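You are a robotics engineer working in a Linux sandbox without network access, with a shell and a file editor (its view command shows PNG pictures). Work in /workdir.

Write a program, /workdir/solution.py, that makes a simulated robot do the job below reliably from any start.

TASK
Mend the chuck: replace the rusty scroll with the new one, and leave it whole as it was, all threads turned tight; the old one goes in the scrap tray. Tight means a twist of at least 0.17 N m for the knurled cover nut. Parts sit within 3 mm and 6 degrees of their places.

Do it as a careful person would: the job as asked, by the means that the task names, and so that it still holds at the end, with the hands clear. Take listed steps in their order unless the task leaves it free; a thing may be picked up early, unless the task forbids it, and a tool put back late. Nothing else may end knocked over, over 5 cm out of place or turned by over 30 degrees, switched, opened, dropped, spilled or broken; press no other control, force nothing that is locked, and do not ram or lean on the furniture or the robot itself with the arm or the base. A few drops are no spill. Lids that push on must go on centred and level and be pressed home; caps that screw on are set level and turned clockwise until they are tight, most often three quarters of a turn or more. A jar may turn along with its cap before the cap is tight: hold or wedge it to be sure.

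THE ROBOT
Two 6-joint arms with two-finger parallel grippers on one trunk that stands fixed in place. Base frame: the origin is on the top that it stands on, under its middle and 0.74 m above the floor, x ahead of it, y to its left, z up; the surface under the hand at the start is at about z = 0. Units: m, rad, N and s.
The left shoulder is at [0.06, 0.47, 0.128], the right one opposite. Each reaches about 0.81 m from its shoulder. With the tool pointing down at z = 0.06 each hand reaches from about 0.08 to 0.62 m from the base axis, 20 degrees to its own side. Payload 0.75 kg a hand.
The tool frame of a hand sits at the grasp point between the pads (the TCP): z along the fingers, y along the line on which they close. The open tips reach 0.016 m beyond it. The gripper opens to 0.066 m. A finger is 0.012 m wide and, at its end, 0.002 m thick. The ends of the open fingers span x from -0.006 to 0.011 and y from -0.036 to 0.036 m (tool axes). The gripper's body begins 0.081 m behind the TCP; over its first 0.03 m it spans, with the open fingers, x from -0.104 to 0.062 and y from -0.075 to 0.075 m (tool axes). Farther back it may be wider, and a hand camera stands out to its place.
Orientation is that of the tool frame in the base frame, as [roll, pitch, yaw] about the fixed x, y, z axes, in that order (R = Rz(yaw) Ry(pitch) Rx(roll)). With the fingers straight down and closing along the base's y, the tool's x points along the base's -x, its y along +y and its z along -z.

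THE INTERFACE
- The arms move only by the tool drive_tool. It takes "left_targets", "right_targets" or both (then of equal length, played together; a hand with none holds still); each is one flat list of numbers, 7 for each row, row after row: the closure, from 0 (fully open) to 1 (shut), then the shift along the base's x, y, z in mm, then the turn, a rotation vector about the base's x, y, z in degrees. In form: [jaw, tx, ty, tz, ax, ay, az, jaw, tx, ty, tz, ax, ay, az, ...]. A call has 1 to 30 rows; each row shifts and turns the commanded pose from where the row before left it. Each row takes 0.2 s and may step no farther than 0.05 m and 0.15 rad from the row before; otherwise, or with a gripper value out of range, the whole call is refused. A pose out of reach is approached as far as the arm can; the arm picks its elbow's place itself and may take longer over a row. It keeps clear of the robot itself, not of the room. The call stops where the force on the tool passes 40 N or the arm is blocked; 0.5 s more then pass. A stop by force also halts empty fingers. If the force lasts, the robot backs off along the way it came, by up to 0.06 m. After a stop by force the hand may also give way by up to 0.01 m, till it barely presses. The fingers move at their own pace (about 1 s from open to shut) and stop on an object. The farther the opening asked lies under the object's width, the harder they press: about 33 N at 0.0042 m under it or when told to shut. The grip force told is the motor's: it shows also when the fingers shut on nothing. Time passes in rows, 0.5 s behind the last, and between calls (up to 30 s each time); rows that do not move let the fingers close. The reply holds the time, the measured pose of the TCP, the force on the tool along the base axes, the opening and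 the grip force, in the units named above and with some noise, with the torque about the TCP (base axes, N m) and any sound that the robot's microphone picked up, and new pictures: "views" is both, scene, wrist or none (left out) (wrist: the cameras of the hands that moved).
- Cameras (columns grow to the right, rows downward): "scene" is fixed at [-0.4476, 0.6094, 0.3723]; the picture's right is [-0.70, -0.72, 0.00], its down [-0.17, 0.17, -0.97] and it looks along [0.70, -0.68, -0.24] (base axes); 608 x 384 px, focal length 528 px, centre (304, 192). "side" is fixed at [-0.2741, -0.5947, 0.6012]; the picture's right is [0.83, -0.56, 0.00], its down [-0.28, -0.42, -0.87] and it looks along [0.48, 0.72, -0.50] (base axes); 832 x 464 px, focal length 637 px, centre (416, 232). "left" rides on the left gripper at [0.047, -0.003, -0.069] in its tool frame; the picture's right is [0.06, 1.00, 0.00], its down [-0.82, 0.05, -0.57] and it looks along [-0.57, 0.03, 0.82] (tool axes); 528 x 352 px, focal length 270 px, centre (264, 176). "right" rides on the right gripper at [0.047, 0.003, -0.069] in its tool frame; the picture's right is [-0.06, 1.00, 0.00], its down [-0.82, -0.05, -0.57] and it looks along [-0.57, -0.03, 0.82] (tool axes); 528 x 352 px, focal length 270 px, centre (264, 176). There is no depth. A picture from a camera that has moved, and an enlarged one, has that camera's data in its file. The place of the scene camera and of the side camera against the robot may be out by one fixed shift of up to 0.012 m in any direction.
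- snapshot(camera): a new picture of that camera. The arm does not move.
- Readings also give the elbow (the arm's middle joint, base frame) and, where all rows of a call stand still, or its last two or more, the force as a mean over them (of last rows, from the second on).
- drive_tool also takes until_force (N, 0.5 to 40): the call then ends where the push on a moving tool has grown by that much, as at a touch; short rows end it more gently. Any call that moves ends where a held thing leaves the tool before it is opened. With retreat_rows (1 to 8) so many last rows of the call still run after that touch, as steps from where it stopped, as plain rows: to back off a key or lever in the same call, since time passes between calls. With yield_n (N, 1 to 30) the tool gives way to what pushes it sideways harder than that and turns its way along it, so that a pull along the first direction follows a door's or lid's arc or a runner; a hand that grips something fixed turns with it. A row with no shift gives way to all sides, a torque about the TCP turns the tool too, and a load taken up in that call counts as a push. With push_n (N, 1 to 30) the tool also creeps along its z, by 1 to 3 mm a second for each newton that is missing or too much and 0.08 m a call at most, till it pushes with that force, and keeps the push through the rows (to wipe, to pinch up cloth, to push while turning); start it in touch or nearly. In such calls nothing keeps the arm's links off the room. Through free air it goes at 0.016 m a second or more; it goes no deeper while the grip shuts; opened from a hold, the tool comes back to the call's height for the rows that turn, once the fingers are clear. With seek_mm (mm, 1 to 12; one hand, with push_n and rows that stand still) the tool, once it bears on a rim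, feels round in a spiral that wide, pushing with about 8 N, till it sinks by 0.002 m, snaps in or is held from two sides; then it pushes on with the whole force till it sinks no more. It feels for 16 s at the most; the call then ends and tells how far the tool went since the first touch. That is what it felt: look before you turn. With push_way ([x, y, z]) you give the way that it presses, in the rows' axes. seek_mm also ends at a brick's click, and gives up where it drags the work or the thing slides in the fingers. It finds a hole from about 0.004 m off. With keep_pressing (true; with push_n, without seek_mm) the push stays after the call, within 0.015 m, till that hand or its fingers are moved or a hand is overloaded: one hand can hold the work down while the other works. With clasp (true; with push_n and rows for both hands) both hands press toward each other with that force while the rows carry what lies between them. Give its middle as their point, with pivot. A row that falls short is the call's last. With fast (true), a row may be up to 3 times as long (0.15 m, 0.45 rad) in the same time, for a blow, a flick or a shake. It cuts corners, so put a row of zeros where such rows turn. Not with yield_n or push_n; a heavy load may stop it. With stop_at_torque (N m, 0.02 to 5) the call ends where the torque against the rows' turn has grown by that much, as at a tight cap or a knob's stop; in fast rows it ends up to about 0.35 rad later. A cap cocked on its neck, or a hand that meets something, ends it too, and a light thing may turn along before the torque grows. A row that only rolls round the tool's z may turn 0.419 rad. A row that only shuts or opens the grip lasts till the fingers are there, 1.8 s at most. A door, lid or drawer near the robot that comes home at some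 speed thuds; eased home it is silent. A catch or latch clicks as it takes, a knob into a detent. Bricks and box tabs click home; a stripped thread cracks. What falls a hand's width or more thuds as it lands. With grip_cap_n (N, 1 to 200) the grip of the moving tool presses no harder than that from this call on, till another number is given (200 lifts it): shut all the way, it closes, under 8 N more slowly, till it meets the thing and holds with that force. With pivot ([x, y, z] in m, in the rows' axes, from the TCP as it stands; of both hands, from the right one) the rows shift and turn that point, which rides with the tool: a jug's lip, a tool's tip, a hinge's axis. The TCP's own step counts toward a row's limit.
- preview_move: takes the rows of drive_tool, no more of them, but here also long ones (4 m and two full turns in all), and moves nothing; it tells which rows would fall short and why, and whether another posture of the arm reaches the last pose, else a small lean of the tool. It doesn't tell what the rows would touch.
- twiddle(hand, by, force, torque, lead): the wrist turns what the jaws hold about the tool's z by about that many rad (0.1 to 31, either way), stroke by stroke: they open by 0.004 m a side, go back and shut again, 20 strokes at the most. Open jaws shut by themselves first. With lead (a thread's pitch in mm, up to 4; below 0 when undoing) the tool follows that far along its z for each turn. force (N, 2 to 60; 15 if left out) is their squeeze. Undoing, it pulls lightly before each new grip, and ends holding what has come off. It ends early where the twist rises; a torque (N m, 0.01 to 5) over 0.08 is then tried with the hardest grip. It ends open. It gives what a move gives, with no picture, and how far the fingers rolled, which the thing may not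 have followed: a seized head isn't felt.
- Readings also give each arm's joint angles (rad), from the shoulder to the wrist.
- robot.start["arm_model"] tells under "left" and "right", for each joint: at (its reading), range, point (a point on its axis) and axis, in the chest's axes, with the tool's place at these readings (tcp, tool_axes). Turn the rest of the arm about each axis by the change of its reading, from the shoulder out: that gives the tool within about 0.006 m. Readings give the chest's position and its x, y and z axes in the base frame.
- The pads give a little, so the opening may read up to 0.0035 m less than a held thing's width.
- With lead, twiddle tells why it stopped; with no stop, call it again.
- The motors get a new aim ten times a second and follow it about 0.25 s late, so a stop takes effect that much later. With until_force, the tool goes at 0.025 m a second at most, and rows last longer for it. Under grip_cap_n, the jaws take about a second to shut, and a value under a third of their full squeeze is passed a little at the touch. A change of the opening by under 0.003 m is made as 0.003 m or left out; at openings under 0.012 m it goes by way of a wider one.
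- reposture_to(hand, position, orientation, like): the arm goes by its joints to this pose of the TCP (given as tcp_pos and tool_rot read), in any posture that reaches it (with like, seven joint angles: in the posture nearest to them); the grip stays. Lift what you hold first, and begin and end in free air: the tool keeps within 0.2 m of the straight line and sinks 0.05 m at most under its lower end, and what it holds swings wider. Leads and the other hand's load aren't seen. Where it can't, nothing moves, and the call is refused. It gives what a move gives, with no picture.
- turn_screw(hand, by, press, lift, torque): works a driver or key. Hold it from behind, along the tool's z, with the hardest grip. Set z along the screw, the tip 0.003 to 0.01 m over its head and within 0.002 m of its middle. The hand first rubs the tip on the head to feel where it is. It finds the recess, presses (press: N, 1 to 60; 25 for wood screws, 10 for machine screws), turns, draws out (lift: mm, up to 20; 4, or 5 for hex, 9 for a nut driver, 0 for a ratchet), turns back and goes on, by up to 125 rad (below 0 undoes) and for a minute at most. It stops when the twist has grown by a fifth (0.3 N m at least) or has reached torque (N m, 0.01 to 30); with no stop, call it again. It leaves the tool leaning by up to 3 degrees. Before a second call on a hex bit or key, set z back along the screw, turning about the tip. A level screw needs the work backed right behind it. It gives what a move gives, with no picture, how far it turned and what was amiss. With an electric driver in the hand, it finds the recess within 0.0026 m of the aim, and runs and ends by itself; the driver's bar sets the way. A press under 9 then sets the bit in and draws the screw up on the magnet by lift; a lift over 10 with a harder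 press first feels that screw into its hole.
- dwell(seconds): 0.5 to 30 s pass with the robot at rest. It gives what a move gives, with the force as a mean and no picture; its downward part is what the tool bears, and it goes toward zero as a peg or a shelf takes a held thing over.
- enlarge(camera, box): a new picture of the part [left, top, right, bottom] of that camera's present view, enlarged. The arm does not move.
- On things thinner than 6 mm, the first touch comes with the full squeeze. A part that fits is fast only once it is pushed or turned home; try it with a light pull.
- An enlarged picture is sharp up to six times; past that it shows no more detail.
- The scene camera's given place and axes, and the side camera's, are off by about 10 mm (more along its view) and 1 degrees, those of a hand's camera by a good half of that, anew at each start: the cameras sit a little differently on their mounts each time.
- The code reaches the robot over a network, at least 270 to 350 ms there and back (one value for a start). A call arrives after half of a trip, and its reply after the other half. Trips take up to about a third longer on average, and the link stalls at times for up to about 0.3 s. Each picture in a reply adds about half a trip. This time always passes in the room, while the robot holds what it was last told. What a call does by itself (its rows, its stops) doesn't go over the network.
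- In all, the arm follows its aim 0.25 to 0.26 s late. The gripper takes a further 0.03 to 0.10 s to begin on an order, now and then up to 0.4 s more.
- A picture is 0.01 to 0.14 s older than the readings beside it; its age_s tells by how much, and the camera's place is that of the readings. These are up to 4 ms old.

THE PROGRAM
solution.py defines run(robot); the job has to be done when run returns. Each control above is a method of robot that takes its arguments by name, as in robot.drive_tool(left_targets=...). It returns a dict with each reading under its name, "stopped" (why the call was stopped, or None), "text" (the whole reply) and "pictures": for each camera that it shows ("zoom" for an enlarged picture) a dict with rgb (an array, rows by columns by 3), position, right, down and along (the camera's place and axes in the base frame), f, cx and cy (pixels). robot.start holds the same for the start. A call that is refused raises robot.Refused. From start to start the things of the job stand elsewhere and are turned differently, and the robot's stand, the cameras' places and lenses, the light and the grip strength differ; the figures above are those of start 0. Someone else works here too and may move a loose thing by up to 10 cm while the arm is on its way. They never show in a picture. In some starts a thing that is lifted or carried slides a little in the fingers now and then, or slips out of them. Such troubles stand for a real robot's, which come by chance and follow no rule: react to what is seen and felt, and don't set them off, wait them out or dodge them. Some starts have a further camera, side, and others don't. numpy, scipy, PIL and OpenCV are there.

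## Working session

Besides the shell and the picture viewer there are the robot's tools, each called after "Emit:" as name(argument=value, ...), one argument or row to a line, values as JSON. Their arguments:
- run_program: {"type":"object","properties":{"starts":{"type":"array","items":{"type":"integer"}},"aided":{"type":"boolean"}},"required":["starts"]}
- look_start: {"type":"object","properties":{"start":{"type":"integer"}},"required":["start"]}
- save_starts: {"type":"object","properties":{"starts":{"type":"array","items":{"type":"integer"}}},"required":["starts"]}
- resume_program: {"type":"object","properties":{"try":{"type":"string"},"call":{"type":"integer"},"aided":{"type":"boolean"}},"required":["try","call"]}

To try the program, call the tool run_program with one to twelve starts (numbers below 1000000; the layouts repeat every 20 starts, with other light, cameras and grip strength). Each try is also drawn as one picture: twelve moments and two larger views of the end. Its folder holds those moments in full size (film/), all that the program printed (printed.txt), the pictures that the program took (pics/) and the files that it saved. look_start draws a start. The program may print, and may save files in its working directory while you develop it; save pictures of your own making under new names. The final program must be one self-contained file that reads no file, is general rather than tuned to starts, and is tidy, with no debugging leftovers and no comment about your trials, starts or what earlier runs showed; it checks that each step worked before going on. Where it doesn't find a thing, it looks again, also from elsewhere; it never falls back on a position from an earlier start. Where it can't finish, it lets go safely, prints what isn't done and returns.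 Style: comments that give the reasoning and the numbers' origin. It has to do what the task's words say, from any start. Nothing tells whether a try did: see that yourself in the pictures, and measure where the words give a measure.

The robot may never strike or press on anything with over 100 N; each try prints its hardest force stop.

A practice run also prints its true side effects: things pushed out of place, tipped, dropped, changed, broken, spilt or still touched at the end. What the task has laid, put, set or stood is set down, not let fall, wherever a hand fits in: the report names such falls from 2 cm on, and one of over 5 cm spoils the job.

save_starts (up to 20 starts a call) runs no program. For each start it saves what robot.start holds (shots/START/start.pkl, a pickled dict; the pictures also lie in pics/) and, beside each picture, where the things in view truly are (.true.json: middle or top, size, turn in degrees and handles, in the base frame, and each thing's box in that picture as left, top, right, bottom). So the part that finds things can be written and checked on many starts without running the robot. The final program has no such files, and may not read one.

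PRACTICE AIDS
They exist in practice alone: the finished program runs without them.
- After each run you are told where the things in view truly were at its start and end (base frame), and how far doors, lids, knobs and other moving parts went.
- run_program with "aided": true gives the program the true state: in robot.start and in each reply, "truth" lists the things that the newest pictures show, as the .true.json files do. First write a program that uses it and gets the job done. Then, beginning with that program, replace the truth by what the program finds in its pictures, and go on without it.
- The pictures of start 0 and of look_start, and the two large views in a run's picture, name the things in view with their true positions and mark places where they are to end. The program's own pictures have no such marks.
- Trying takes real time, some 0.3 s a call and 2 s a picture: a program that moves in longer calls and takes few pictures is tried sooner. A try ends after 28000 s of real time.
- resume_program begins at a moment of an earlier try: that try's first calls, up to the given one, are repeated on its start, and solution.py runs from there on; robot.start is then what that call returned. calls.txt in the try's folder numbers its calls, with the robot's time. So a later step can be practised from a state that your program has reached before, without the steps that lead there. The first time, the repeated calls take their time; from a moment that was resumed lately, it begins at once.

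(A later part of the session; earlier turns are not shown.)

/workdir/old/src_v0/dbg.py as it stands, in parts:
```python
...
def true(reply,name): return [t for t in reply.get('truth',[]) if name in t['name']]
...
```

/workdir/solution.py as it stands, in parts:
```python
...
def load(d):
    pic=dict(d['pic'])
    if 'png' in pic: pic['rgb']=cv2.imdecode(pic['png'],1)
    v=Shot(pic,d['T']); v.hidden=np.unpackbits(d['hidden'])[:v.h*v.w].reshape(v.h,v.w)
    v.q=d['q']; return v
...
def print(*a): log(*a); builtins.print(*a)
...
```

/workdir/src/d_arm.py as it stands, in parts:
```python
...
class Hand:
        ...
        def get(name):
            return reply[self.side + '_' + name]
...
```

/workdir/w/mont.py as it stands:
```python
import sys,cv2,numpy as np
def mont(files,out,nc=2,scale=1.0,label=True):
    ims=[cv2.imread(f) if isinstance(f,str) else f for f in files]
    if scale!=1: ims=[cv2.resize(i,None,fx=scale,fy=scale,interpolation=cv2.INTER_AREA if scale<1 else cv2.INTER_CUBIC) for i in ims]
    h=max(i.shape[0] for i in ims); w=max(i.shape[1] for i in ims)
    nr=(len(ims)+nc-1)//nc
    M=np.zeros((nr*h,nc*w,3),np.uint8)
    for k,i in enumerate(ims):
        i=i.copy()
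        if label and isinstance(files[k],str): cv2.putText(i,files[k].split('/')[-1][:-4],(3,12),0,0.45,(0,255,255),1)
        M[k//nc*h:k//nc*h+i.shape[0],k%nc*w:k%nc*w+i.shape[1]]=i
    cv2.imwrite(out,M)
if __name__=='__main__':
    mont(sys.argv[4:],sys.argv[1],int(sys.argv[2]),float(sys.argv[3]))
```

```bash
cd /workdir && ls runs/027_start1 && cat runs/027_start1/log.txt | cut -c1-170 | head -330
```

```text
calls.txt
cp_0.pkl
cp_1.pkl
cp_10.pkl
cp_11.pkl
cp_12.pkl
cp_13.pkl
cp_14.pkl
cp_15.pkl
cp_16.pkl
cp_17.pkl
cp_2.pkl
cp_3.pkl
cp_4.pkl
cp_5.pkl
cp_6.pkl
cp_7.pkl
cp_8.pkl
cp_9.pkl
data.pkl
film
film.png
log.txt
pics
printed.txt
solution.py
    0 #0  == 0 find the chuck and the new scroll cp call 0
   10 #4  sight_fingers right n1 pic-1 s0.96/148
   12 #6   add_sighting right pic0 s0.91/255 was [ 0.   0.   3.3  0.9  1.9 -0. ]
   21 #9  sight_fingers right n2 pic0 s1.00/144
   23 #11  sight_chuck FAIL pic1 s0.89/90
   29 #14  sight_fingers right n3 pic1 s0.95/148
   32 #16  sight_chuck FAIL nofit
   38 #18  sight_chuck FAIL nofit
   44 #20   add_sighting right pic4 s0.85/163 was [-0.8  5.3  1.8  2.6 -0.1 -0.2]
   54 #23   add_sighting right pic5 s0.86/230 was [-3.  -3.4 -2.8 -0.7 -0.4  0.2]
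   58 #25   add_sighting right pic6 s0.94/225 was [ 0.3 -0.6 -0.1 -0.3 -0.2 -0.2]
   63 #27   add_sighting right pic7 s0.93/236 was [ 0.2 -1.5 -0.6 -0.3 -0.1 -0.2]
   68 #29   add_sighting right pic8 s0.92/219 was [-0.5 -0.2 -0.5 -0.1  0.  -0.1]
   70 #31   add_sighting right pic9 s0.90/201 was [ 0.1  1.  -0.2 -0.1 -0.  -0. ]
   78 #34  inspect new scroll ok pic10 s0.80/173 [203.2 -223.3 1.0 y0 t0.5] true [ 202 -231   16] y-36 t0 d[-0.1  1.   1. ]
   78 #34  errors [ 1.1  0.8 -0.8 -2.4  0.7  0.5] [ 6.9 -6.3 -6.7 -0.   0.1 -0.1] [1.1 6.6 2.3] [168.2 6.7 0.0 y1 t0.0]
   78 #34  == 1 find the scrap tray cp call 34
   84 #37  sight_fingers left n1 pic10 s1.00/148
   86 #39  sight_fingers left n2 pic10 s1.00/148
   88 #41  sight_fingers left n3 pic10 s1.00/148
   95 #44   add_sighting left pic11 s0.87/256 was [  4.4  -9.1 -10.7   0.2  -0.1  -1.1]
   99 #46   add_sighting left pic12 s0.91/209 was [-1.3  3.6  7.5  0.7 -0.7  0.3]
  104 #48   add_sighting left pic13 s0.87/218 was [-1.5  2.9 -0.5  0.6  0.2  0.2]
  110 #50   add_sighting left pic14 s0.86/221 was [ 2.1 -0.6  0.4  0.3 -0.4  0.1]
  114 #52   add_sighting left pic15 s0.89/191 was [ 1.2 -1.9  0.5  0.1 -0.1  0.1]
  128 #58  find_tray [0.2   0.288 0.   ] true [200 280  16] y-90 t0
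  131 #59  errors [-0.3  0.3 -2.2  0.5  1.3  0.7] [  2.5  -3.9 -10.2   0.5   0.   -0.4] [-4.   9.3 -3.9] [168.2 6.7 0.0 y1 t0.0]
  131 #59  == 2 take off nut 1 cp call 59
  158 #73  stroke -0.5->0.50  Tz -0.08 e[ 1.1 -1.5 16.6] F[-2. -3. -0.]
  173 #83  stroke -5.6->6.09  Tz -0.10 e[ 0.  -0.4 21.8] F[0. 2. 4.]
  192 #94  stroke -5.6->11.68  Tz -0.07 e[ 0.1 -0.4 22.5] F[ 2. 11.  9.]
  209 #102  stroke -5.6->17.26  Tz -0.07 e[-0.4 -1.1 22.7] F[4. 9. 0.]
  229 #114  stroke -5.6->22.85  Tz -0.10 e[-0.2 -0.9 22.4] F[-3. -8.  1.]
  249 #126  stroke -5.6->28.44  Tz -0.03 e[ 0.3  0.2 25.5] F[4. 9. 7.]
  268 #136  stroke -5.6->34.04  Tz -0.09 e[-0.2 -0.7 22.6] F[0. 0. 2.]
  288 #148  stroke -5.6->39.63  Tz -0.06 e[-0.2 -0.3 23.4] F[ 0. -1.  4.]
  292 #153   measure_held pic19 s0.39/76 rel [ 0.5  0.  17.3] -0.7 [195.6 54.8 122.0 y0 t0.1] true [198  48 130] y19 t1
  292 #153  free_spot [320.0 -24.0 0.0 y30 t0.0]
  304 #156   measure_held pic20 s0.50/76 rel [ 0.7 -0.  17.4] 0.6 [319.3 -21.0 27.6 y30 t0.6] true [321 -29  36] y49 t0
  311 #161    STOP stopped in row 7 (right hand): the force on the tool changed by as much as was asked; the commanded pose now l
  311 #161   touch True e[ 0.6 -0.9  8.9] Fz -0.8
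  314 #163  == 3 take off nut 2 cp call 163
  345 #179  stroke -0.5->0.50  Tz -0.09 e[ 0.1 -0.  18.1] F[ 1. -2. -3.]
  360 #189  stroke -5.6->6.08  Tz -0.09 e[-0.6  0.3 18. ] F[ 1. -3.  2.]
  380 #201  stroke -5.6->11.67  Tz -0.07 e[-0.8 -0.2 21.4] F[1. 7. 2.]
  402 #215  stroke -5.6->17.25  Tz -0.07 e[-0.7 -0.5 21. ] F[ 2. 11.  0.]
  420 #225  stroke -5.6->22.84  Tz -0.07 e[-0.2  0.5 23. ] F[0. 5. 9.]
  440 #238  stroke -5.6->28.43  Tz -0.06 e[-1.3 -1.3 23.1] F[-1.  2.  0.]
  460 #250  stroke -5.6->34.01  Tz -0.06 e[-0.9 -0.3 23.2] F[1. 6. 1.]
  478 #260  stroke -5.6->39.60  Tz -0.08 e[-0.7  0.7 24.8] F[-0.  4.  5.]
  482 #265   measure_held pic21 s0.60/78 rel [ 0.  -0.  19.2] -0.6 [113.0 7.0 123.0 y0 t0.7] true [115   1 132] y21 t0
  482 #265  free_spot [104.0 -136.0 0.0 y90 t0.0]
  493 #268   measure_held pic22 s0.60/77 rel [ 0.3 -0.1 18.9] -0.7 [101.7 -133.1 35.7 y91 t1.1] true [ 103 -141   43] y111 t1
  501 #274    STOP stopped in row 7 (right hand): the force on the tool changed by as much as was asked; the commanded pose now l
  501 #274   touch True e[-1.2  0.2  9.7] Fz -0.2
  504 #276  == 4 take off nut 3 cp call 276
  527 #289  stroke -0.5->0.49  Tz -0.09 e[ 0.1  0.1 19.5] F[-2. -6.  2.]
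  545 #302  stroke -5.6->6.08  Tz -0.13 e[-0.   0.2 21.1] F[-0. -1. -0.]
  562 #312  stroke -5.6->11.67  Tz -0.05 e[ 0.6  0.8 22.5] F[-1. -1.  3.]
  580 #322  stroke -5.6->17.26  Tz -0.06 e[-0.6 -0.5 22.1] F[1. 3. 9.]
  598 #332  stroke -5.6->22.85  Tz -0.08 e[-0.7 -0.3 21.9] F[-0.  1.  5.]
  619 #345  stroke -5.6->28.43  Tz -0.06 e[ 0.3  0.6 25.9] F[0. 2. 0.]
  638 #355  stroke -5.6->34.01  Tz -0.06 e[-0.8 -0.5 22.7] F[0. 3. 9.]
  655 #365  stroke -5.6->39.60  Tz -0.11 e[-0.8 -0.7 23.8] F[-1. -1.  1.]
  659 #370   measure_held pic23 s0.49/76 rel [ 0.9  0.1 17.8] -1.1 [195.8 -41.2 122.9 y1 t0.6] true [197 -49 131] y21 t1
  659 #370  free_spot [240.0 -128.0 0.0 y61 t0.0]
  671 #373   measure_held pic24 s0.51/75 rel [ 0.8  0.  17.6] -0.9 [242.7 -124.1 30.7 y61 t0.3] true [ 243 -132   38] y81 t0
  679 #379    STOP stopped in row 7 (right hand): the force on the tool changed by as much as was asked; the commanded pose now l
  679 #379   touch True e[0.  0.2 9.1] Fz 0.0
  682 #381  == 5 take off the cover cp call 381
  707 #399   measure_held pic25 s0.94/154 rel [ 1.8 -0.  22.3] 0.2 [168.7 5.9 123.6 y1 t0.3] true [170  -1 136] y-90 t0
  707 #399  free_spot [336.0 -168.0 0.0 y31 t0.0]
  713 #401   measure_held pic26 s0.88/154 rel [ 1.8 -0.  22.3] 0.2 [335.2 -168.2 33.1 y31 t1.2] true [ 335 -176   45] y-60 t1
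  725 #410    STOP stopped in row 8 (right hand): the force on the tool changed by as much as was asked; the commanded pose now l
  725 #410   touch True e[-0.2  1.   9.3] Fz -3.0
  728 #412  == 6 take out pinion 1 cp call 412
  752 #431   measure_held pic27 s0.53/58 rel [-16.    0.1   9.3] -0.2 [223.7 7.8 121.0 y-179 t0.7] true [226   1 123] y87 t90
  752 #431  free_spot [32.0 -152.0 9.0 y-179 t3.0]
  758 #433   measure_held pic28 s0.72/58 rel [-15.2   0.2   7.8] -0.8 [32.8 -149.5 49.4 y-179 t2.4] true [  35 -156   48] y118 t92
  770 #443    STOP stopped in row 6 (right hand): the force on the tool changed by as much as was asked; the commanded pose now l
  770 #443   touch True e[ 0.4 -1.  11.9] Fz -1.5
  773 #445  == 7 take out pinion 2 cp call 445
  806 #466   measure_held pic29 s0.63/57 rel [-14.3   0.2   8.4] 0.7 [139.0 54.1 120.0 y-59 t1.0] true [141  49 121] y-156 t90
  806 #466  free_spot [96.0 -208.0 9.0 y-59 t3.0]
  812 #468   measure_held pic30 s0.71/55 rel [-14.    0.2   7.9] -0.3 [98.4 -203.3 44.8 y-59 t1.4] true [  98 -210   43] y-51 t91
  820 #474    STOP stopped in row 5 (right hand): the force on the tool changed by as much as was asked; the commanded pose now l
  820 #474   touch True e[-0.1 -1.2 11.8] Fz -2.7
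  823 #476  == 8 take out pinion 3 cp call 476
  848 #496   measure_held pic31 s0.74/58 rel [-16.3  -0.2   8.6] 0.8 [140.5 -39.1 119.9 y60 t0.6] true [141 -47 121] y147 t90
  848 #496  free_spot [296.0 -280.0 9.0 y60 t3.0]
  855 #498   measure_held pic32 s0.68/56 rel [-16.3  -0.3   8.5] 0.5 [295.8 -275.2 41.6 y61 t3.8] true [ 294 -284   42] y82 t94
  864 #505    STOP stopped in row 5 (right hand): the force on the tool changed by as much as was asked; the commanded pose now l
  864 #505   touch True e[-0.2  0.6 10.5] Fz 2.6
  867 #507  == 9 put the rusty scroll in the tray cp call 507
  888 #516  find_tray [0.2   0.284 0.   ] true [200 280  16] y-90 t0
  898 #520   add_sighting left pic37 s0.77/189 was [ 0.9 -0.4 -0.7 -0.2 -0.1  0.1]
  918 #538   measure_held pic38 s0.75/134 rel [ 2.8 -0.1 30.5] -0.4 [171.1 6.7 109.2 y1 t0.6] true [173   0 125] y-90 t0
  925 #540   measure_held pic39 s0.71/134 rel [ 2.9 -0.1 30.3] -0.5 [198.9 279.6 63.3 y0 t2.0] true [198 275  76] y-90 t3
  934 #547    STOP stopped in row 6 (left hand): the force on the tool changed by as much as was asked; the commanded pose now li
  934 #547   touch True e[-0.3 -1.1 10.9] Fz -0.5
  943 #550  == 10 fit the new scroll cp call 550
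  952 #554  inspect new scroll ok pic40 s0.81/174 [203.2 -223.5 0.9 y0 t0.1] true [ 202 -231   16] y-36 t0 d[-0.  -0.2 -0.1]
  969 #569   measure_held pic41 s0.67/150 rel [ 2.4 -0.  32. ] -0.3 [203.7 -223.1 23.4 y-0 t0.2] true [ 203 -231   38] y-36 t0
  975 #571   measure_held pic42 s0.70/149 rel [ 2.5  0.1 31.9] -0.2 [169.9 4.2 113.2 y-0 t0.6] true [172  -3 129] y-36 t0
  984 #579   descend FAIL e[-0.5 -3.9 -3.5 -1.   0.3 -0.1] F[  0.2  -1.1 -10.2]
  985 #580  enter FAIL
  987 #582   measure_held pic43 s0.70/149 rel [ 2.6  0.2 31.8] -0.3 [168.2 4.9 115.4 y-0 t0.7] true [169  -2 131] y-36 t1
  999 #592    STOP stopped in row 3 (right hand): the force on the tool changed by as much as was asked; the commanded pose now l
  999 #592   touch True e[-0.5 -0.1 40.3] Fz -4.3
 1020 #594    STOP stopped in row 3 (right hand): the force on the tool changed by as much as was asked; the commanded pose now l
 1020 #594   touch True e[0.  0.4 4.5] Fz 4.4
 1020 #595   measure_held pic44 s0.64/145 rel [ 3.1  0.3 31.1] -1.3 [168.1 7.0 54.7 y-0 t0.7] true [170   0  71] y-36 t0
 1020 #595  enter ok
 1024 #597  == 11 fit pinion 1 cp call 597
 1030 #600  inspect pinion ok pic45 s0.73/90 [31.9 -154.7 8.6 y-179 t3.0] true [  34 -161    9] y101 t93 d[-0.4 -1.7 -0.4]
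 1043 #612   measure_held pic46 s0.59/56 rel [-16.6  -0.6   9.3] -0.5 [31.4 -156.3 32.4 y-179 t2.4] true [  33 -163   32] y100 t93
 1050 #614   measure_held pic47 s0.70/54 rel [-15.8  -0.5   7.9] -2.7 [224.7 6.6 127.4 y-180 t2.2] true [226   0 126] y90 t90
 1070 #629    STOP stopped in row 17 (right hand): the force on the tool changed by as much as was asked; the commanded pose now 
 1070 #629   touch True e[-0.4 -0.7  7.2] Fz -3.1
 1070 #630   measure_held pic48 s0.57/54 rel [-16.7  -0.5   9.8] -2.7 [222.3 6.4 76.3 y-179 t0.1] true [224  -1  77] y100 t93
 1070 #630  enter ok
 1074 #632  == 12 fit pinion 2 cp call 632
 1085 #636  inspect pinion ok pic49 s0.94/90 [93.6 -211.8 8.7 y-60 t3.1] true [  93 -218    9] y20 t93 d[-2.3 -2.5 -0.3]
 1096 #646  STOP stopped in row 1 (right hand): the force on the tool passed its limit at 40 N (the readings are from after the
 1096 #646  The pinion slipped out.
 1101 #651  inspect pinion ok pic50 s0.84/90 [91.4 -212.5 8.7 y-60 t3.1] true [  91 -219    9] y18 t93 d[-2.2 -0.7  0.1]
 1112 #661  STOP stopped in row 1 (right hand): the force on the tool passed its limit at 40 N (the readings are from after the
 1112 #661  The pinion slipped out.
 1118 #666  inspect pinion ok pic51 s0.87/90 [91.1 -212.7 8.8 y-60 t3.1] true [  91 -219    9] y19 t93 d[-0.2 -0.2  0. ]
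 1131 #678   measure_held pic52 s0.80/54 rel [-14.3   0.    8.5] -1.1 [89.0 -211.0 33.1 y-59 t1.5] true [  90 -218   31] y20 t93
 1138 #680   measure_held pic53 s0.69/55 rel [-14.   -0.    7.8] -2.1 [140.8 54.1 127.0 y-59 t0.6] true [143  47 126] y24 t92
 1154 #694    STOP stopped in row 3 (right hand): the force on the tool changed by as much as was asked; the commanded pose now l
 1154 #694   touch True e[ 0.8  0.3 32.2] Fz -3.3
 1154 #695   measure_held pic54 s0.71/55 rel [-14.    0.    8.1] -2.2 [140.8 54.7 102.9 y-59 t0.3] true [143  48 103] y23 t92
 1156 #696  enter FAIL
 1157 #698   measure_held pic55 s0.65/55 rel [-13.9  -0.    7.7] -2.1 [140.3 56.0 131.6 y-59 t0.7] true [143  49 131] y24 t91
 1165 #704    STOP stopped in row 3 (right hand): the force on the tool changed by as much as was asked; the commanded pose now l
 1165 #704   touch True e[-0.2 -0.9 31.4] Fz -3.1
 1165 #705   measure_held pic56 s0.71/55 rel [-14.  -0.   8.] -2.2 [139.8 53.5 102.3 y-59 t0.4] true [142  47 102] y21 t92
 1167 #706  enter FAIL
 1168 #708   measure_held pic57 s0.75/55 rel [-14.1  -0.1   8.1] -1.8 [140.0 53.9 130.3 y-59 t0.3] true [142  48 131] y22 t92
 1185 #723    STOP stopped in row 4 (right hand): the force on the tool changed by as much as was asked; the commanded pose now l
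 1185 #723   touch True e[ 1.4  0.9 25.9] Fz 1.7
 1185 #724   measure_held pic58 s0.67/54 rel [-14.1  -0.    8.2] -1.5 [141.5 55.4 96.7 y-59 t0.4] true [144  49  96] y24 t92
 1187 #725  enter FAIL
 1188 #727   measure_held pic59 s0.67/55 rel [-14.   -0.1   7.9] -2.0 [139.5 56.6 133.1 y-59 t1.4] true [142  50 132] y28 t91
 1208 #742    STOP stopped in row 15 (right hand): the force on the tool changed by as much as was asked; the commanded pose now 
 1208 #742   touch True e[-0.1 -1.   6.7] Fz -3.5
 1208 #743   measure_held pic60 s0.59/54 rel [-14.1  -0.1   8.1] -1.6 [139.8 53.4 77.5 y-59 t0.1] true [142  47  77] y24 t92
 1208 #743  enter ok
 1212 #745  == 13 fit pinion 3 cp call 745
 1221 #749  inspect pinion ok pic61 s0.97/91 [292.4 -278.4 8.4 y61 t2.9] true [ 291 -287    9] y-21 t93 d[-3.3  0.9 -0.6]
 1232 #759  STOP stopped in row 1 (right hand): the force on the tool passed its limit at 40 N (the readings are from after the
 1232 #759  The pinion slipped out.
 1238 #764  inspect pinion ok pic62 s0.98/91 [288.9 -275.2 8.0 y61 t2.7] true [ 287 -284    9] y-19 t93 d[-3.5  3.2 -0.3]
 1251 #776   measure_held pic63 s0.64/56 rel [-15.1  -0.2   9.8] -2.3 [288.4 -275.7 32.0 y60 t0.6] true [ 287 -284   31] y-22 t93
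 1258 #778   measure_held pic64 s0.69/52 rel [-14.1  -0.4   8. ] -2.9 [140.6 -42.2 130.7 y60 t0.6] true [142 -49 129] y-23 t92
 1275 #790    STOP stopped in row 17 (right hand): the force on the tool changed by as much as was asked; the commanded pose now 
 1275 #790   touch True e[ 0.2 -0.2  7.9] Fz -0.3
 1275 #791   measure_held pic65 s0.62/55 rel [-14.1  -0.3   7.9] -2.8 [141.1 -41.9 79.1 y61 t0.7] true [143 -49  77] y-19 t93
 1275 #791  enter ok
 1278 #793  == 14 fit the cover cp call 793
 1285 #796  inspect cover ok pic66 s0.94/178 [335.6 -167.3 0.4 y31 t0.1] true [ 335 -175   12] y-60 t0 d[-0.2 -0.4  0.4]
 1301 #811   measure_held pic67 s0.92/154 rel [ 1.7 -0.1 22. ] 0.2 [332.2 -166.8 21.9 y32 t0.4] true [ 332 -174   34] y-59 t0
 1308 #813   measure_held pic68 s0.87/155 rel [ 1.6 -0.1 22. ] 0.2 [171.6 7.0 122.9 y1 t1.4] true [173   0 135] y-90 t1
 1320 #822    STOP stopped in row 6 (right hand): the force on the tool changed by as much as was asked; the commanded pose now l
 1320 #822   touch True e[-0.6 -0.4 17.1] Fz -3.7
 1340 #824    STOP stopped in row 3 (right hand): the force on the tool changed by as much as was asked; the commanded pose now l
 1340 #824   touch True e[-0.2 -0.2  5.6] Fz 3.4
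 1340 #825   measure_held pic69 s0.84/155 rel [ 1.9 -0.2 21.7] -0.9 [168.0 6.7 87.9 y2 t0.1] true [170   0 100] y-90 t0
 1340 #825  enter ok
 1343 #827  == 15 screw on nut 1 cp call 827
 1349 #830  inspect nut ok pic70 s0.92/104 [320.2 -25.3 -2.9 y30 t0.1] true [322 -33   8] y49 t0 d[-0.5 -0.4 -2.9]
 1362 #842   measure_held pic71 s0.57/75 rel [ 2.5  0.1 16.6] 1.3 [322.1 -23.4 24.2 y30 t1.9] true [323 -31  32] y49 t1
 1369 #844   measure_held pic72 s0.47/74 rel [ 2.6  0.  16.1] 1.6 [195.7 55.9 135.0 y171 t1.8] true [198  49 143] y-170 t1
 1378 #852    STOP stopped in row 3 (right hand): the force on the tool changed by as much as was asked; the commanded pose now l
 1378 #852   touch True e[ 0.3 -0.4  8.3] Fz -4.1
 1397 #854    STOP stopped in row 3 (right hand): the force on the tool changed by as much as was asked; the commanded pose now l
 1397 #854   touch True e[0.6 1.2 6.1] Fz 4.9
 1397 #855   measure_held pic73 s0.47/76 rel [ 1.  -0.  17.4] 2.0 [195.3 55.4 96.8 y170 t1.3] true [198  48 106] y-169 t0
 1397 #855  enter ok
 1424 #869  stroke 5.6->26.52  Tz 0.08 e[-0.2  1.8 23.8] F[ 4. 13.  3.]
 1443 #879  stroke 5.6->20.94  Tz 0.08 e[ 0.1  0.3 23.1] F[2. 4. 5.]
 1462 #890  stroke 5.6->15.36  Tz 0.10 e[ 0.2 -0.3 22.3] F[ 5. 16.  1.]
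 1480 #900  stroke 5.6->9.78  Tz 0.10 e[ 0.3 -1.6 23.1] F[3. 7. 6.]
 1496 #909  stroke 5.6->4.18  Tz 0.08 e[ 0.2 -1.1 19.8] F[-1. -1.  1.]
 1522 #920  stroke 5.6->-0.63 STOP Tz -0.31 e[-0.1  0.1 23.3] F[2. 7. 3.]
 1540 #933  stroke 0.5->-0.12 STOP Tz -0.25 e[ 1.7  1.7 22. ] F[2. 8. 4.]
 1555 #943  stroke 0.5->-0.49  Tz 0.43 e[ 0.4 -0.1 19.2] F[ 7. 14.  0.]
 1568 #954  stroke 5.6->-0.08 STOP Tz -0.29 e[ 1.1  0.6 20.6] F[-0.  6.  2.]
 1587 #967  stroke 0.5->-0.49  Tz 0.28 e[ 5.7  2.3 23.6] F[ 6. 12.  5.]
 1598 #976  stroke 5.6->-0.08 STOP Tz -0.36 e[ 1.   0.4 21. ] F[-1. -1. -0.]
 1615 #990  stroke 0.5->-0.13 STOP Tz -0.23 e[ 0.6  0.  18.5] F[ 1. 10.  5.]
 1629 #1001  stroke 0.5->-0.16 STOP Tz -0.23 e[-0.9 -1.3 19.5] F[ 3. 10.  4.]
 1632 #1003  == 16 screw on nut 2 cp call 1003
 1643 #1007  inspect nut ok pic74 s0.95/104 [102.9 -135.9 1.5 y91 t0.1] true [ 104 -143    8] y112 t0 d[ 0.2 -0.1  1.5]
 1657 #1020   measure_held pic75 s0.60/77 rel [ 0.5  0.  18.9] -0.6 [101.5 -136.6 23.1 y91 t1.0] true [ 102 -143   32] y111 t0
 1668 #1023   measure_held pic76 s0.53/77 rel [ 0.2  0.1 19.2] -0.4 [114.7 3.8 127.6 y-9 t0.6] true [116  -3 136] y11 t1
 1684 #1035    STOP stopped in row 8 (right hand): the force on the tool changed by as much as was asked; the commanded pose now l
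 1684 #1035   touch True e[-0.2  0.3  5.5] Fz -0.7
 1684 #1036   measure_held pic77 s0.58/77 rel [-0.2  0.1 19.8] 0.3 [112.4 6.2 97.0 y-8 t0.0] true [115   0 106] y11 t0
 1684 #1036  enter ok
 1706 #1047  stroke 5.6->26.51  Tz 0.09 e[ 0.3 -1.1 20.8] F[-0. -2.  4.]
 1725 #1058  stroke 5.6->20.92  Tz 0.08 e[-0.1  0.4 21.8] F[ 0. -1.  1.]
 1743 #1068  stroke 5.6->15.33  Tz 0.09 e[-0.2  0.8 23. ] F[1. 5. 7.]
 1760 #1078  stroke 5.6->9.74  Tz 0.12 e[-0.2  0.2 22. ] F[ 2. 11.  0.]
 1779 #1088  stroke 5.6->4.15  Tz 0.09 e[ 0.1 -0.6 19. ] F[1. 5. 7.]
 1808 #1101  stroke 5.6->-0.36 STOP Tz -0.23 e[ 0.9  0.4 19. ] F[-0. -0. -0.]
 1826 #1112  stroke 0.5->-0.29 STOP Tz -0.29 e[ 0.2  1.  17.2] F[ 0.  1. -0.]
 1842 #1125  stroke 0.5->-0.37 STOP Tz -0.27 e[ 0.5  1.4 20.4] F[1. 1. 0.]
 1845 #1127  == 17 screw on nut 3 cp call 1127
 1855 #1131  inspect nut ok pic78 s0.90/104 [240.5 -127.9 -0.9 y61 t0.1] true [ 240 -135    8] y81 t0 d[ 0.5 -0.2 -0.9]
 1868 #1143   measure_held pic79 s0.50/76 rel [ 0.2 -0.  18. ] 0.1 [240.4 -127.4 24.1 y61 t0.4] true [ 241 -136   32] y82 t0
 1878 #1146   measure_held pic80 s0.54/76 rel [ 0.4 -0.1 17.8] -0.3 [198.0 -44.0 130.3 y-100 t0.5] true [199 -51 138] y-79 t0
 1893 #1158    STOP stopped in row 7 (right hand): the force on the tool changed by as much as was asked; the commanded pose now l
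 1893 #1158   touch True e[0.4 0.7 6. ] Fz -0.1
 1893 #1159   measure_held pic81 s0.53/76 rel [-0.2 -0.  17.5] 0.9 [196.7 -40.7 98.4 y-99 t0.8] true [198 -48 106] y-75 t0
 1893 #1159  enter ok
 1920 #1171  stroke 5.6->26.50  Tz 0.09 e[ 0.  -0.4 23. ] F[3. 8. 0.]
 1939 #1182  stroke 5.6->20.92  Tz 0.09 e[ 0.2 -0.2 22.6] F[1. 6. 6.]
 1958 #1192  stroke 5.6->15.33  Tz 0.13 e[ 0.2 -1.  20.1] F[0. 3. 8.]
 1978 #1204  stroke 5.6->9.75  Tz 0.11 e[ 0.1  0.1 20.3] F[ 1.  6. -0.]
 1996 #1214  stroke 5.6->4.15  Tz 0.10 e[ 0.1 -0.4 20.1] F[-1.  1.  3.]
 2019 #1225  stroke 5.6->-0.48 STOP Tz -0.30 e[-0.3  0.4 19. ] F[-2. -3. -2.]
 2035 #1236  stroke 0.5->-0.09 STOP Tz -0.20 e[ 0.8  1.1 20.2] F[1. 1. 1.]
 2048 #1246  stroke 0.5->-0.15 STOP Tz -0.23 e[ 0.8  1.2 18.7] F[-1. -2. -3.]
 2064 #1250  DONE 1616s real
```

```bash
cd /workdir && cat w/lib.py w/v.py w/calls.py; cat runs/027_start1/printed.txt | head -30
```

```text
import sys,glob; sys.path.insert(0,'/workdir/w')
from mont import mont
for f in sorted(glob.glob('/workdir/src/[a-f]_*.py'))+['/workdir/src/dbg.py']: exec(compile(open(f).read(),f,'exec'))
def data(run): return pickle.load(open(f'/workdir/runs/{run}/data.pkl','rb'))
KINDS={'nut':NUT,'cover':COVER,'pinion':PINION,'new scroll':SCROLL,'rusty scroll':SCROLL}
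exec(open('/workdir/w/lib.py').read())
import re
D,kw=data(sys.argv[1]); ims=[]
for i,d in enumerate(D):
    if re.fullmatch(sys.argv[2],d['tag']) or str(i) in sys.argv[2].split(','):
        v=load(d); im=draw(v,KINDS[d['part']].outline,d['fit']) if 'fit' in d and 'part' in d else np.ascontiguousarray(v.rgb[...,::-1])
        im=cv2.resize(im,(528,352),interpolation=cv2.INTER_AREA); cv2.putText(im,'%d %s %.0f'%(i,d['tag'],d.get('t',0)),(3,16),0,0.6,(0,255,255),2); ims.append(im)
mont(ims,'/workdir/w/a.png',int(sys.argv[3]),float(sys.argv[4]))
exec(open('/workdir/w/lib.py').read())
D,kw=pickle.load(open(f'/workdir/runs/{sys.argv[1]}/data.pkl','rb'))
t0,t1=float(sys.argv[2]),float(sys.argv[3]); s=sys.argv[4] if len(sys.argv)>4 else 'right'
for n,k,r in kw['calls']:
    if n in('snapshot','enlarge') or not t0<=r['t']<=t1: continue
    rows=np.array(k.get(s+'_targets',[0]*7)).reshape(-1,7)
    print('%.1f'%r['t'],len(rows),'j%.2f'%rows[-1,0],rows[:,1:].sum(0).round(1),{a:b for a,b in k.items() if 'targets' not in a and b} or '',(np.array(r[s+'_tcp_pos'])*1000).round(1),'q5',r[s+'_joint angles'][6],'F',r[s+'_ft_force'],'Tz',r[s+'_torque'][2],'w',r[s+'_gripper_width'],r[s+'_gripper_force'],(r['stopped'] or '')[11:90],r.get('heard',''))
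The pinion slipped out.
The pinion slipped out.
The pinion slipped out.
DONE 1616s real
```

```bash
cd /workdir && python3 w/calls.py 027_start1 1085 1098 | cut -c1-220; echo; python3 w/calls.py 027_start1 1030 1042 | cut -c1-220; echo;  python3 w/calls.py 027_start1 1496 1560 | cut -c1-220
```

```text
1086.6 2 j0.45 [ -4.9  -7.9 -27.4  -0.6  -1.4  -0.8]  [  81.9 -206.9   49.2] q5 2.562 F [0.0, 1.8, 3.0] Tz 0.04 w 0.0356 0.1  
1087.6 1 j0.45 [  2.    0.2 -13.9  -0.7  -0.1  -0.3]  [  82.1 -205.8   35.9] q5 2.564 F [-1.1, 2.1, 3.9] Tz -0.04 w 0.0356 0.1  
1088.7 1 j0.45 [ 0.7 -0.9 -8.4  0.  -0.1  0. ]  [  82.1 -205.9   27.6] q5 2.564 F [-0.6, 1.4, 2.7] Tz -0.1 w 0.0356 0.1  
1089.7 1 j0.45 [ 0.9 -0.7 -6.1  0.  -0.1 -0.2]  [  84.4 -207.4   20.9] q5 2.564 F [-0.2, 1.3, 3.3] Tz 0.03 w 0.0356 0.2  
1090.7 1 j0.45 [-2.   1.4 -2.3  0.1  0.2  0.1]  [  84.3 -207.9   17.9] q5 2.566 F [0.8, -1.5, 2.2] Tz 0.08 w 0.0356 0.0  
1091.8 1 j0.45 [-1.2  1.2 -2.4  0.3  0.   0.1]  [  84.3 -207.8   17. ] q5 2.569 F [0.8, -2.4, 12.7] Tz 0.01 w 0.0351 0.1  
1092.8 1 j0.45 [-1.2  1.  -1.4  0.3  0.1  0.4]  [  84.5 -207.6   17. ] q5 2.56 F [2.3, -2.6, 18.0] Tz 0.14 w 0.0356 0.1  
1093.8 1 j0.45 [-1.   5.   0.8  0.6  0.  -0.2]  [  84.5 -207.6   16.9] q5 2.559 F [3.9, -13.8, 20.7] Tz 0.19 w 0.0356 1.0  
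1094.9 1 j0.45 [-1.4  0.8 -1.3 -0.   0.1 -0.2]  [  84.6 -207.7   16.9] q5 2.566 F [6.5, -19.8, 28.0] Tz 0.45 w 0.0359 1.6  
1096.0 2 j1.00 [0. 0. 0. 0. 0. 0.]  [  84.3 -205.7   17.1] q5 2.58 F [1.2, 1.2, 0.3] Tz 0.0 w 0.0307 0.0 row 1 (right hand): the force on the tool passed its limit at 40 N (the reading 
1097.2 2 j0.45 [0. 0. 0. 0. 0. 0.]  [  83.7 -206.2   17.3] q5 2.58 F [1.1, 4.6, 0.4] Tz -0.07 w 0.0356 0.2  

1030.1 19 j0.45 [-123.8 -163.9  -68.5    3.    -1.2  102.5]  [  46.4 -157.6   67.8] q5 -1.637 F [0.2, 7.4, -0.8] Tz -0.04 w 0.0364 0.2  
1032.4 2 j0.45 [ -0.2  -4.9 -23.6  -0.5  -1.3   1. ]  [  46.6 -162.8   50.3] q5 -1.648 F [0.5, 1.6, 2.1] Tz 0.02 w 0.0364 0.1  
1033.4 1 j0.45 [ -0.3   0.5 -13.9  -0.8  -0.3  -0.4]  [  47.2 -161.3   37.3] q5 -1.642 F [0.6, 1.2, 3.2] Tz 0.03 w 0.0364 0.0  
1034.4 1 j0.45 [-1.  -1.  -8.9 -0.   0.2 -0.4]  [  45.8 -162.3   28.8] q5 -1.632 F [0.3, 1.0, 2.2] Tz 0.13 w 0.0364 0.0  
1035.5 1 j0.45 [ 1.3  0.1 -6.3  0.2  0.1 -0. ]  [  44.9 -163.    22. ] q5 -1.639 F [-0.1, 1.1, 3.3] Tz -0.06 w 0.0364 0.1  
1036.5 1 j0.45 [ 1.8  0.7 -2.5  0.2 -0.1 -0. ]  [  45.1 -162.3   19.7] q5 -1.642 F [0.1, 0.9, 2.3] Tz -0.05 w 0.0364 0.1  
1037.5 1 j0.45 [ 1.7  0.  -3.  -0.1 -0.1 -0.1]  [  47.7 -161.9   17.5] q5 -1.653 F [-2.0, 0.7, 9.0] Tz -0.07 w 0.0364 0.0  
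1039.2 2 j1.00 [0. 0. 0. 0. 0. 0.]  [  48.4 -163.4   17.6] q5 -1.648 F [0.2, -1.1, 8.9] Tz 0.04 w 0.0146 33.2  
1040.2 1 j1.00 [-0.1  6.1 12.3  1.5  0.   0. ]  [  48.9 -164.2   20.1] q5 -1.649 F [-0.5, 0.3, -4.7] Tz -0.01 w 0.0146 32.9  
1041.3 1 j1.00 [-0.8  0.4  8.5  0.2 -0.1  0.3]  [  48.9 -162.8   27.3] q5 -1.649 F [0.2, -0.7, -5.0] Tz 0.0 w 0.0146 33.1  

1496.0 15 j1.00 [   0.1    0.     0.   -12.2   11.1 -320.4] {'fast': True, 'stop_at_torque': 0.12} [196.2  46.4 112.9] q5 2.794 F [-0.6, -0.8, 1.1] Tz 0.08 w 0.0226 33.0  
1497.4 2 j0.36 [0. 0. 0. 0. 0. 0.]  [196.4  47.4 112.9] q5 2.803 F [1.7, 4.7, 1.9] Tz 0.09 w 0.0416 0.1  
1498.8 3 j0.36 [-0.1  1.4 28.8  0.4 -0.9  0.2]  [199.   46.2 137. ] q5 2.806 F [-2.0, -7.1, -3.8] Tz 0.1 w 0.0416 0.0  
1502.9 15 j0.36 [ -0.1   0.    0.    9.4 -13.2 321.1] {'fast': True} [197.3  49.4 133.9] q5 -2.793 F [3.6, 11.9, 1.5] Tz -0.06 w 0.0416 0.0  
1503.9 1 j0.36 [-1.3 -1.9 -0.1  0.7  0.3 -0.1]  [195.5  48.4 134.8] q5 -2.8 F [4.0, 15.7, 2.9] Tz -0.08 w 0.0416 0.1  
1505.0 1 j0.36 [ 0.5 -0.6 -9.  -0.1  0.2 -0.5]  [194.5  47.6 126.4] q5 -2.8 F [4.1, 15.0, 1.6] Tz 0.12 w 0.0416 0.1  
1506.0 1 j0.36 [  2.1  -0.2 -15.1  -0.9  -0.   -0.4]  [195.3  46.  114.3] q5 -2.789 F [3.5, 12.1, 1.1] Tz 0.08 w 0.0416 0.1  
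1507.0 1 j0.36 [ 0.9  2.4 -0.5  0.6  0.1  0.2]  [194.9  46.6 113.9] q5 -2.791 F [-0.7, -1.2, -1.1] Tz -0.06 w 0.0416 0.0  
1508.1 1 j0.36 [ 1.1  0.8 -0.2  0.1  0.   0.1]  [196.1  46.8 114.7] q5 -2.796 F [-2.6, -9.5, -2.6] Tz -0.08 w 0.0416 0.1  
1509.5 2 j1.00 [0. 0. 0. 0. 0. 0.]  [196.5  47.2 117.3] q5 -2.796 F [-1.6, -4.7, 0.0] Tz -0.03 w 0.0226 32.7  
1519.2 30 j1.00 [   0.3    0.1    0.    -7.9   10.6 -218.6] {'stop_at_torque': 0.12} [196.1  47.3 116.6] q5 1.016 F [-2.3, -6.1, 0.9] Tz 0.06 w 0.0226 33.3  
1521.9 14 j1.00 [  -0.2   -0.1    0.    -3.7    5.  -101.9] {'stop_at_torque': 0.12} [195.9  47.8 116.5] q5 2.023 F [2.2, 6.6, 2.8] Tz -0.31 w 0.0226 33.2 row 9 (right hand): the torque grew by the amount asked; the comm
1523.4 2 j0.36 [0. 0. 0. 0. 0. 0.]  [196.2  48.5 116.3] q5 2.014 F [2.5, 6.3, 2.5] Tz -0.07 w 0.0416 0.1  
1524.8 3 j0.36 [-0.3  0.8 30.9  1.3 -1.4  0.1]  [198.6  48.  138.4] q5 2.014 F [-0.8, -4.3, -4.1] Tz -0.02 w 0.0416 0.1  
1528.4 13 j0.36 [ -0.2   0.    0.    9.1 -10.5 275.8] {'fast': True} [198.5  49.8 140.1] q5 -2.787 F [3.6, 8.4, -0.4] Tz -0.08 w 0.0416 0.2  
1529.4 1 j0.36 [-2.5 -2.1 -7.1  1.7  0.9 -0.2]  [194.9  48.1 133.7] q5 -2.794 F [3.8, 14.8, 2.0] Tz -0.06 w 0.0416 0.1  
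1530.5 1 j0.36 [ 1.2 -0.4 -8.6  0.2  0.5 -0.7]  [193.3  47.4 125.1] q5 -2.794 F [3.8, 15.7, 1.5] Tz -0.05 w 0.0416 0.0  
1531.7 1 j0.36 [  2.5  -0.6 -13.3  -1.   -0.   -0.5]  [195.2  46.4 120.6] q5 -2.794 F [1.2, 2.9, 2.0] Tz -0.01 w 0.0416 0.1  
1532.7 1 j0.36 [ 1.1  2.1 -4.4 -0.  -0.2 -0.2]  [195.8  46.4 117.1] q5 -2.794 F [-2.4, -10.0, -1.7] Tz 0.05 w 0.0416 0.0  
1533.8 1 j0.36 [-0.5 -1.6 -8.3 -0.7  0.1 -0.2]  [198.   48.  113.2] q5 -2.78 F [-0.1, -0.3, 2.8] Tz 0.09 w 0.0416 0.1  
1534.8 1 j0.36 [-3.4 -0.5  8.1  0.6  0.1  0.8]  [196.3  46.4 111.9] q5 -2.782 F [3.3, 10.8, 1.8] Tz -0.08 w 0.0416 0.1  
1535.8 1 j0.36 [ 0.2  2.9  4.1  0.9 -0.2  0.5]  [196.1  46.  111.5] q5 -2.791 F [-2.2, -5.8, -2.6] Tz -0.11 w 0.0416 0.0  
1536.9 1 j0.36 [-0.2  1.3  1.6  0.4 -0.1  0. ]  [196.   47.7 113.8] q5 -2.791 F [-0.5, -4.6, -2.2] Tz -0.04 w 0.0416 0.1  
1538.7 2 j1.00 [0. 0. 0. 0. 0. 0.]  [197.5  49.2 115.1] q5 -2.793 F [2.1, 3.8, -0.6] Tz -0.06 w 0.0226 32.9  
1540.4 9 j1.00 [  0.    0.1   0.   -0.7   2.  -28.9] {'stop_at_torque': 0.22} [197.7  49.2 115.1] q5 -2.674 F [1.5, 8.5, 3.8] Tz -0.25 w 0.0226 33.2 row 3 (right hand): the torque grew by the amount asked; the commanded 
1541.9 2 j0.36 [0. 0. 0. 0. 0. 0.]  [198.   49.7 114.9] q5 -2.681 F [2.0, 8.9, 2.7] Tz -0.09 w 0.0416 0.1  
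1543.3 3 j0.36 [-2.6 -0.1 28.5 -0.2  0.4  0.3]  [196.2  47.5 146.2] q5 -2.681 F [-2.6, -12.7, -3.6] Tz -0.02 w 0.0416 0.0  
1544.4 1 j0.36 [ 0.   0.   0.   0.3 -0.2  7. ] {'fast': True} [196.2  47.9 146.6] q5 -2.8 F [-1.4, -6.3, -1.0] Tz -0.08 w 0.0416 0.0  
1545.4 1 j0.36 [-0.2 -0.5 -3.5 -0.5 -0.  -0.2]  [196.3  48.5 145.6] q5 -2.801 F [-1.7, -4.3, 0.0] Tz 0.07 w 0.0416 0.1  
1546.4 1 j0.36 [ -0.2  -0.7 -12.5  -0.5   0.   -0.2]  [197.1  49.3 135.8] q5 -2.801 F [0.1, 1.0, 3.2] Tz 0.05 w 0.0416 0.1  
1547.5 1 j0.36 [-1.7 -1.6 -4.7  0.4  0.2 -0.2]  [196.4  47.1 118.7] q5 -2.801 F [4.3, 13.0, 1.7] Tz 0.04 w 0.0416 0.0  
1548.5 1 j0.36 [-0.2  1.1 -3.2  0.6 -0.1 -0.1]  [196.4  48.  113.6] q5 -2.801 F [4.8, 13.9, 1.9] Tz 0.07 w 0.0416 0.0  
1549.6 1 j0.36 [-0.4 -0.4 -0.5  0.2 -0.  -0.1]  [196.   47.1 112.3] q5 -2.801 F [5.4, 14.0, 1.5] Tz 0.09 w 0.0416 0.0  
1551.2 2 j1.00 [0. 0. 0. 0. 0. 0.]  [196.   47.1 112.1] q5 -2.8 F [3.9, 9.2, 0.5] Tz 0.08 w 0.0229 33.1  
1555.0 9 j1.00 [  0.    0.1   0.   -0.9   1.5 -28.6] {'stop_at_torque': 0.22} [196.3  47.3 112.2] q5 -2.311 F [6.6, 14.3, 0.3] Tz 0.43 w 0.0226 32.5  
1556.5 2 j0.36 [0. 0. 0. 0. 0. 0.]  [195.5  47.1 112.3] q5 -2.299 F [3.1, 8.0, -0.7] Tz 0.05 w 0.0416 0.0  
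1557.9 3 j0.36 [ 2.9  0.  21.5 -0.7  0.3  0.3]  [194.8  46.6 143.3] q5 -2.299 F [-4.1, -13.7, -3.9] Tz 0.0 w 0.0416 0.0  
1559.1 2 j0.36 [ 0.  -0.1  0.   1.1 -1.  28.7] {'fast': True} [193.5  47.5 144.1] q5 -2.793 F [-2.2, -8.1, -1.0] Tz -0.07 w 0.0416 0.1  
```

```bash
cd /workdir && python3 w/v.py 027_start1 19,20,70,71,72,73,77,80,81 3 1.0
```

```text
(no output)
```

View /workdir/w/a.png

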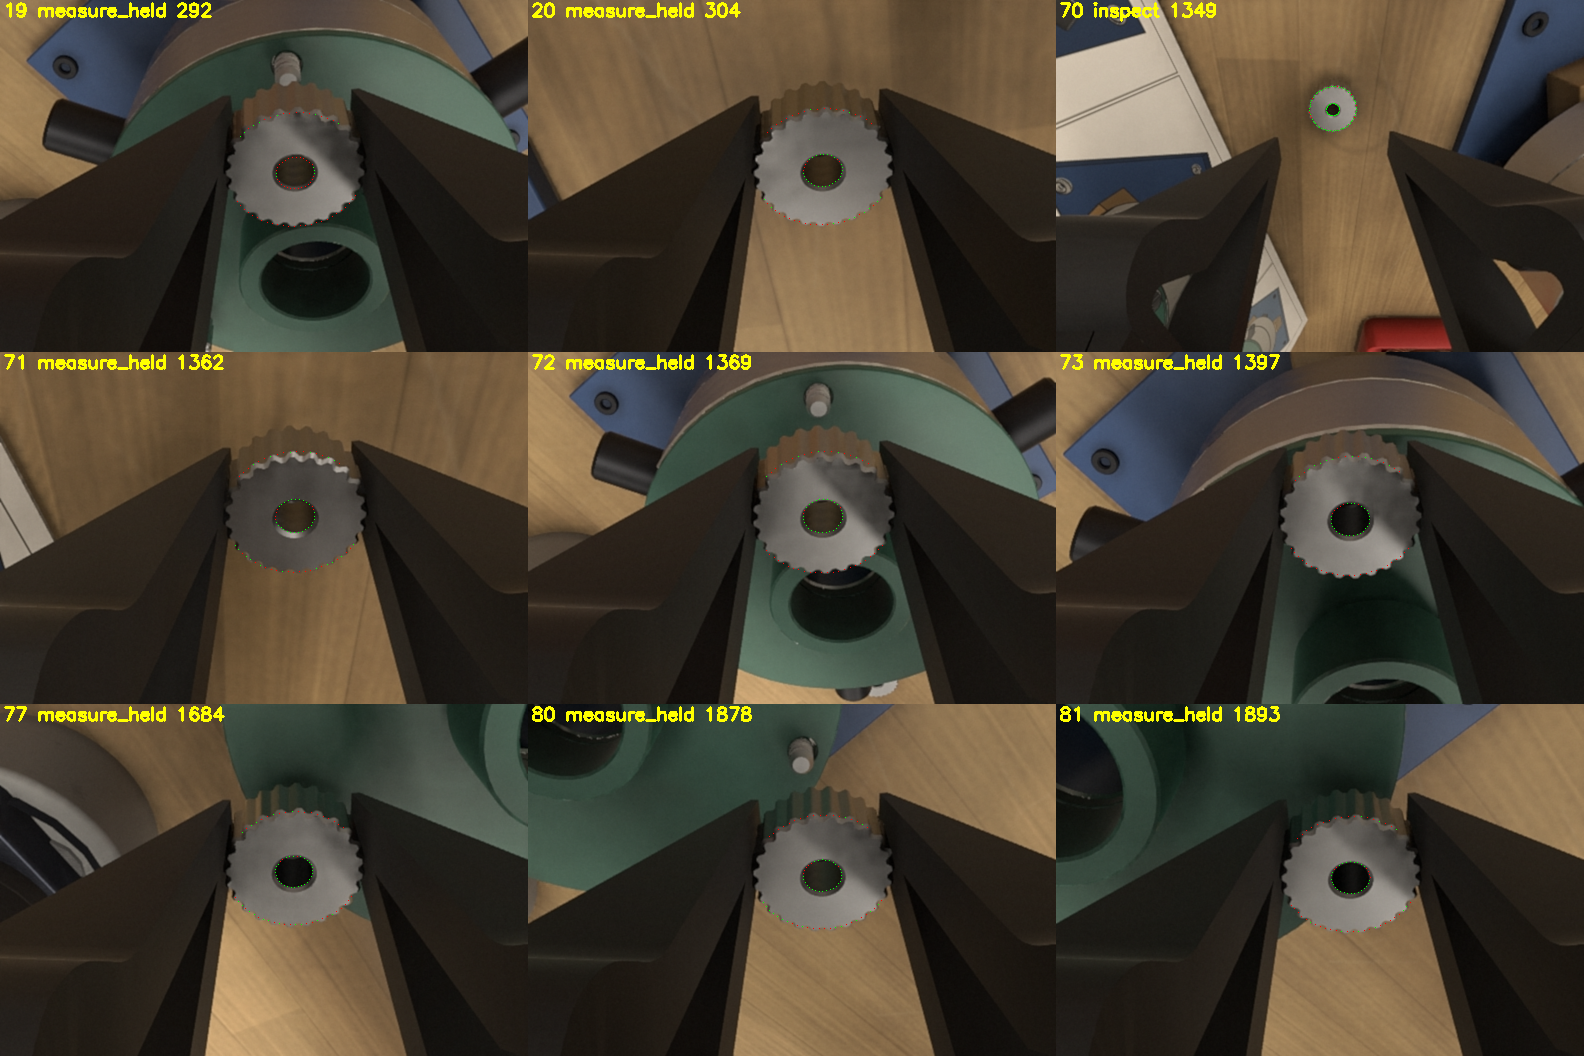

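```bash
cd /workdir && python3 w/v.py 027_start1 10,37,38,41,44,48,60,65,69 3 1.0; python3 - <<'E'
import pickle,json,glob
s=json.load(open(sorted(glob.glob('/workdir/shots/1/**/*side.true.json',recursive=True))[0]))
for t in (s if isinstance(s,list) else s.get('things',s)): print(t)
E
```

```text
{'name': 'new scroll', 'centre': [0.202, -0.231, 0.016], 'size': [0.095, 0.095, 0.031], 'yaw': -36.0, 'tilt': 0, 'foot_top_z': [0.0, 0.031], 'box': [361, 169, 401, 200]}
{'name': 'green back cover', 'centre': [0.17, 0.0, 0.1], 'size': [0.125, 0.125, 0.024], 'yaw': -90.0, 'tilt': 0, 'foot_top_z': [0.088, 0.112], 'box': [384, 198, 454, 246]}
{'name': 'bevel pinion', 'centre': [0.226, 0.0, 0.077], 'size': [0.02, 0.02, 0.052], 'yaw': 89.0, 'tilt': 90, 'foot_top_z': [0.067, 0.087], 'box': [373, 227, 386, 238]}
{'name': 'bevel pinion', 'centre': [0.142, 0.049, 0.077], 'size': [0.02, 0.02, 0.052], 'yaw': -150.0, 'tilt': 90, 'foot_top_z': [0.067, 0.087], 'box': [441, 239, 455, 253]}
{'name': 'bevel pinion', 'centre': [0.142, -0.049, 0.077], 'size': [0.02, 0.02, 0.052], 'yaw': 151.0, 'tilt': 90, 'foot_top_z': [0.067, 0.087]}
{'name': 'knurled cover nut', 'centre': [0.198, -0.048, 0.1], 'size': [0.024, 0.024, 0.016], 'yaw': -90.0, 'tilt': 0, 'foot_top_z': [0.092, 0.108], 'box': [391, 195, 405, 208]}
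{'name': 'knurled cover nut', 'centre': [0.198, 0.048, 0.1], 'size': [0.024, 0.024, 0.016], 'yaw': -90.0, 'tilt': 0, 'foot_top_z': [0.092, 0.108], 'box': [403, 229, 418, 244]}
{'name': 'knurled cover nut', 'centre': [0.114, 0.0, 0.1], 'size': [0.024, 0.024, 0.016], 'yaw': -90.0, 'tilt': 0, 'foot_top_z': [0.092, 0.108], 'box': [442, 204, 457, 218]}
{'name': 'scrap', 'top': [0.2, 0.28, 0.004], 'size': [0.144, 0.144], 'yaw': -90.0}
{'name': 'leaflet', 'centre': [0.476, 0.022, 0.133], 'size': [0.42, 0.193, 0.265], 'yaw': -77.0, 'tilt': 0, 'foot_top_z': [0.0, 0.265], 'box': [153, 112, 346, 419]}
{'name': 'scrap tray', 'centre': [0.2, 0.28, 0.016], 'size': [0.15, 0.15, 0.032], 'yaw': -90.0, 'tilt': 0, 'foot_top_z': [0.0, 0.032], 'box': [386, 329, 511, 447]}
```

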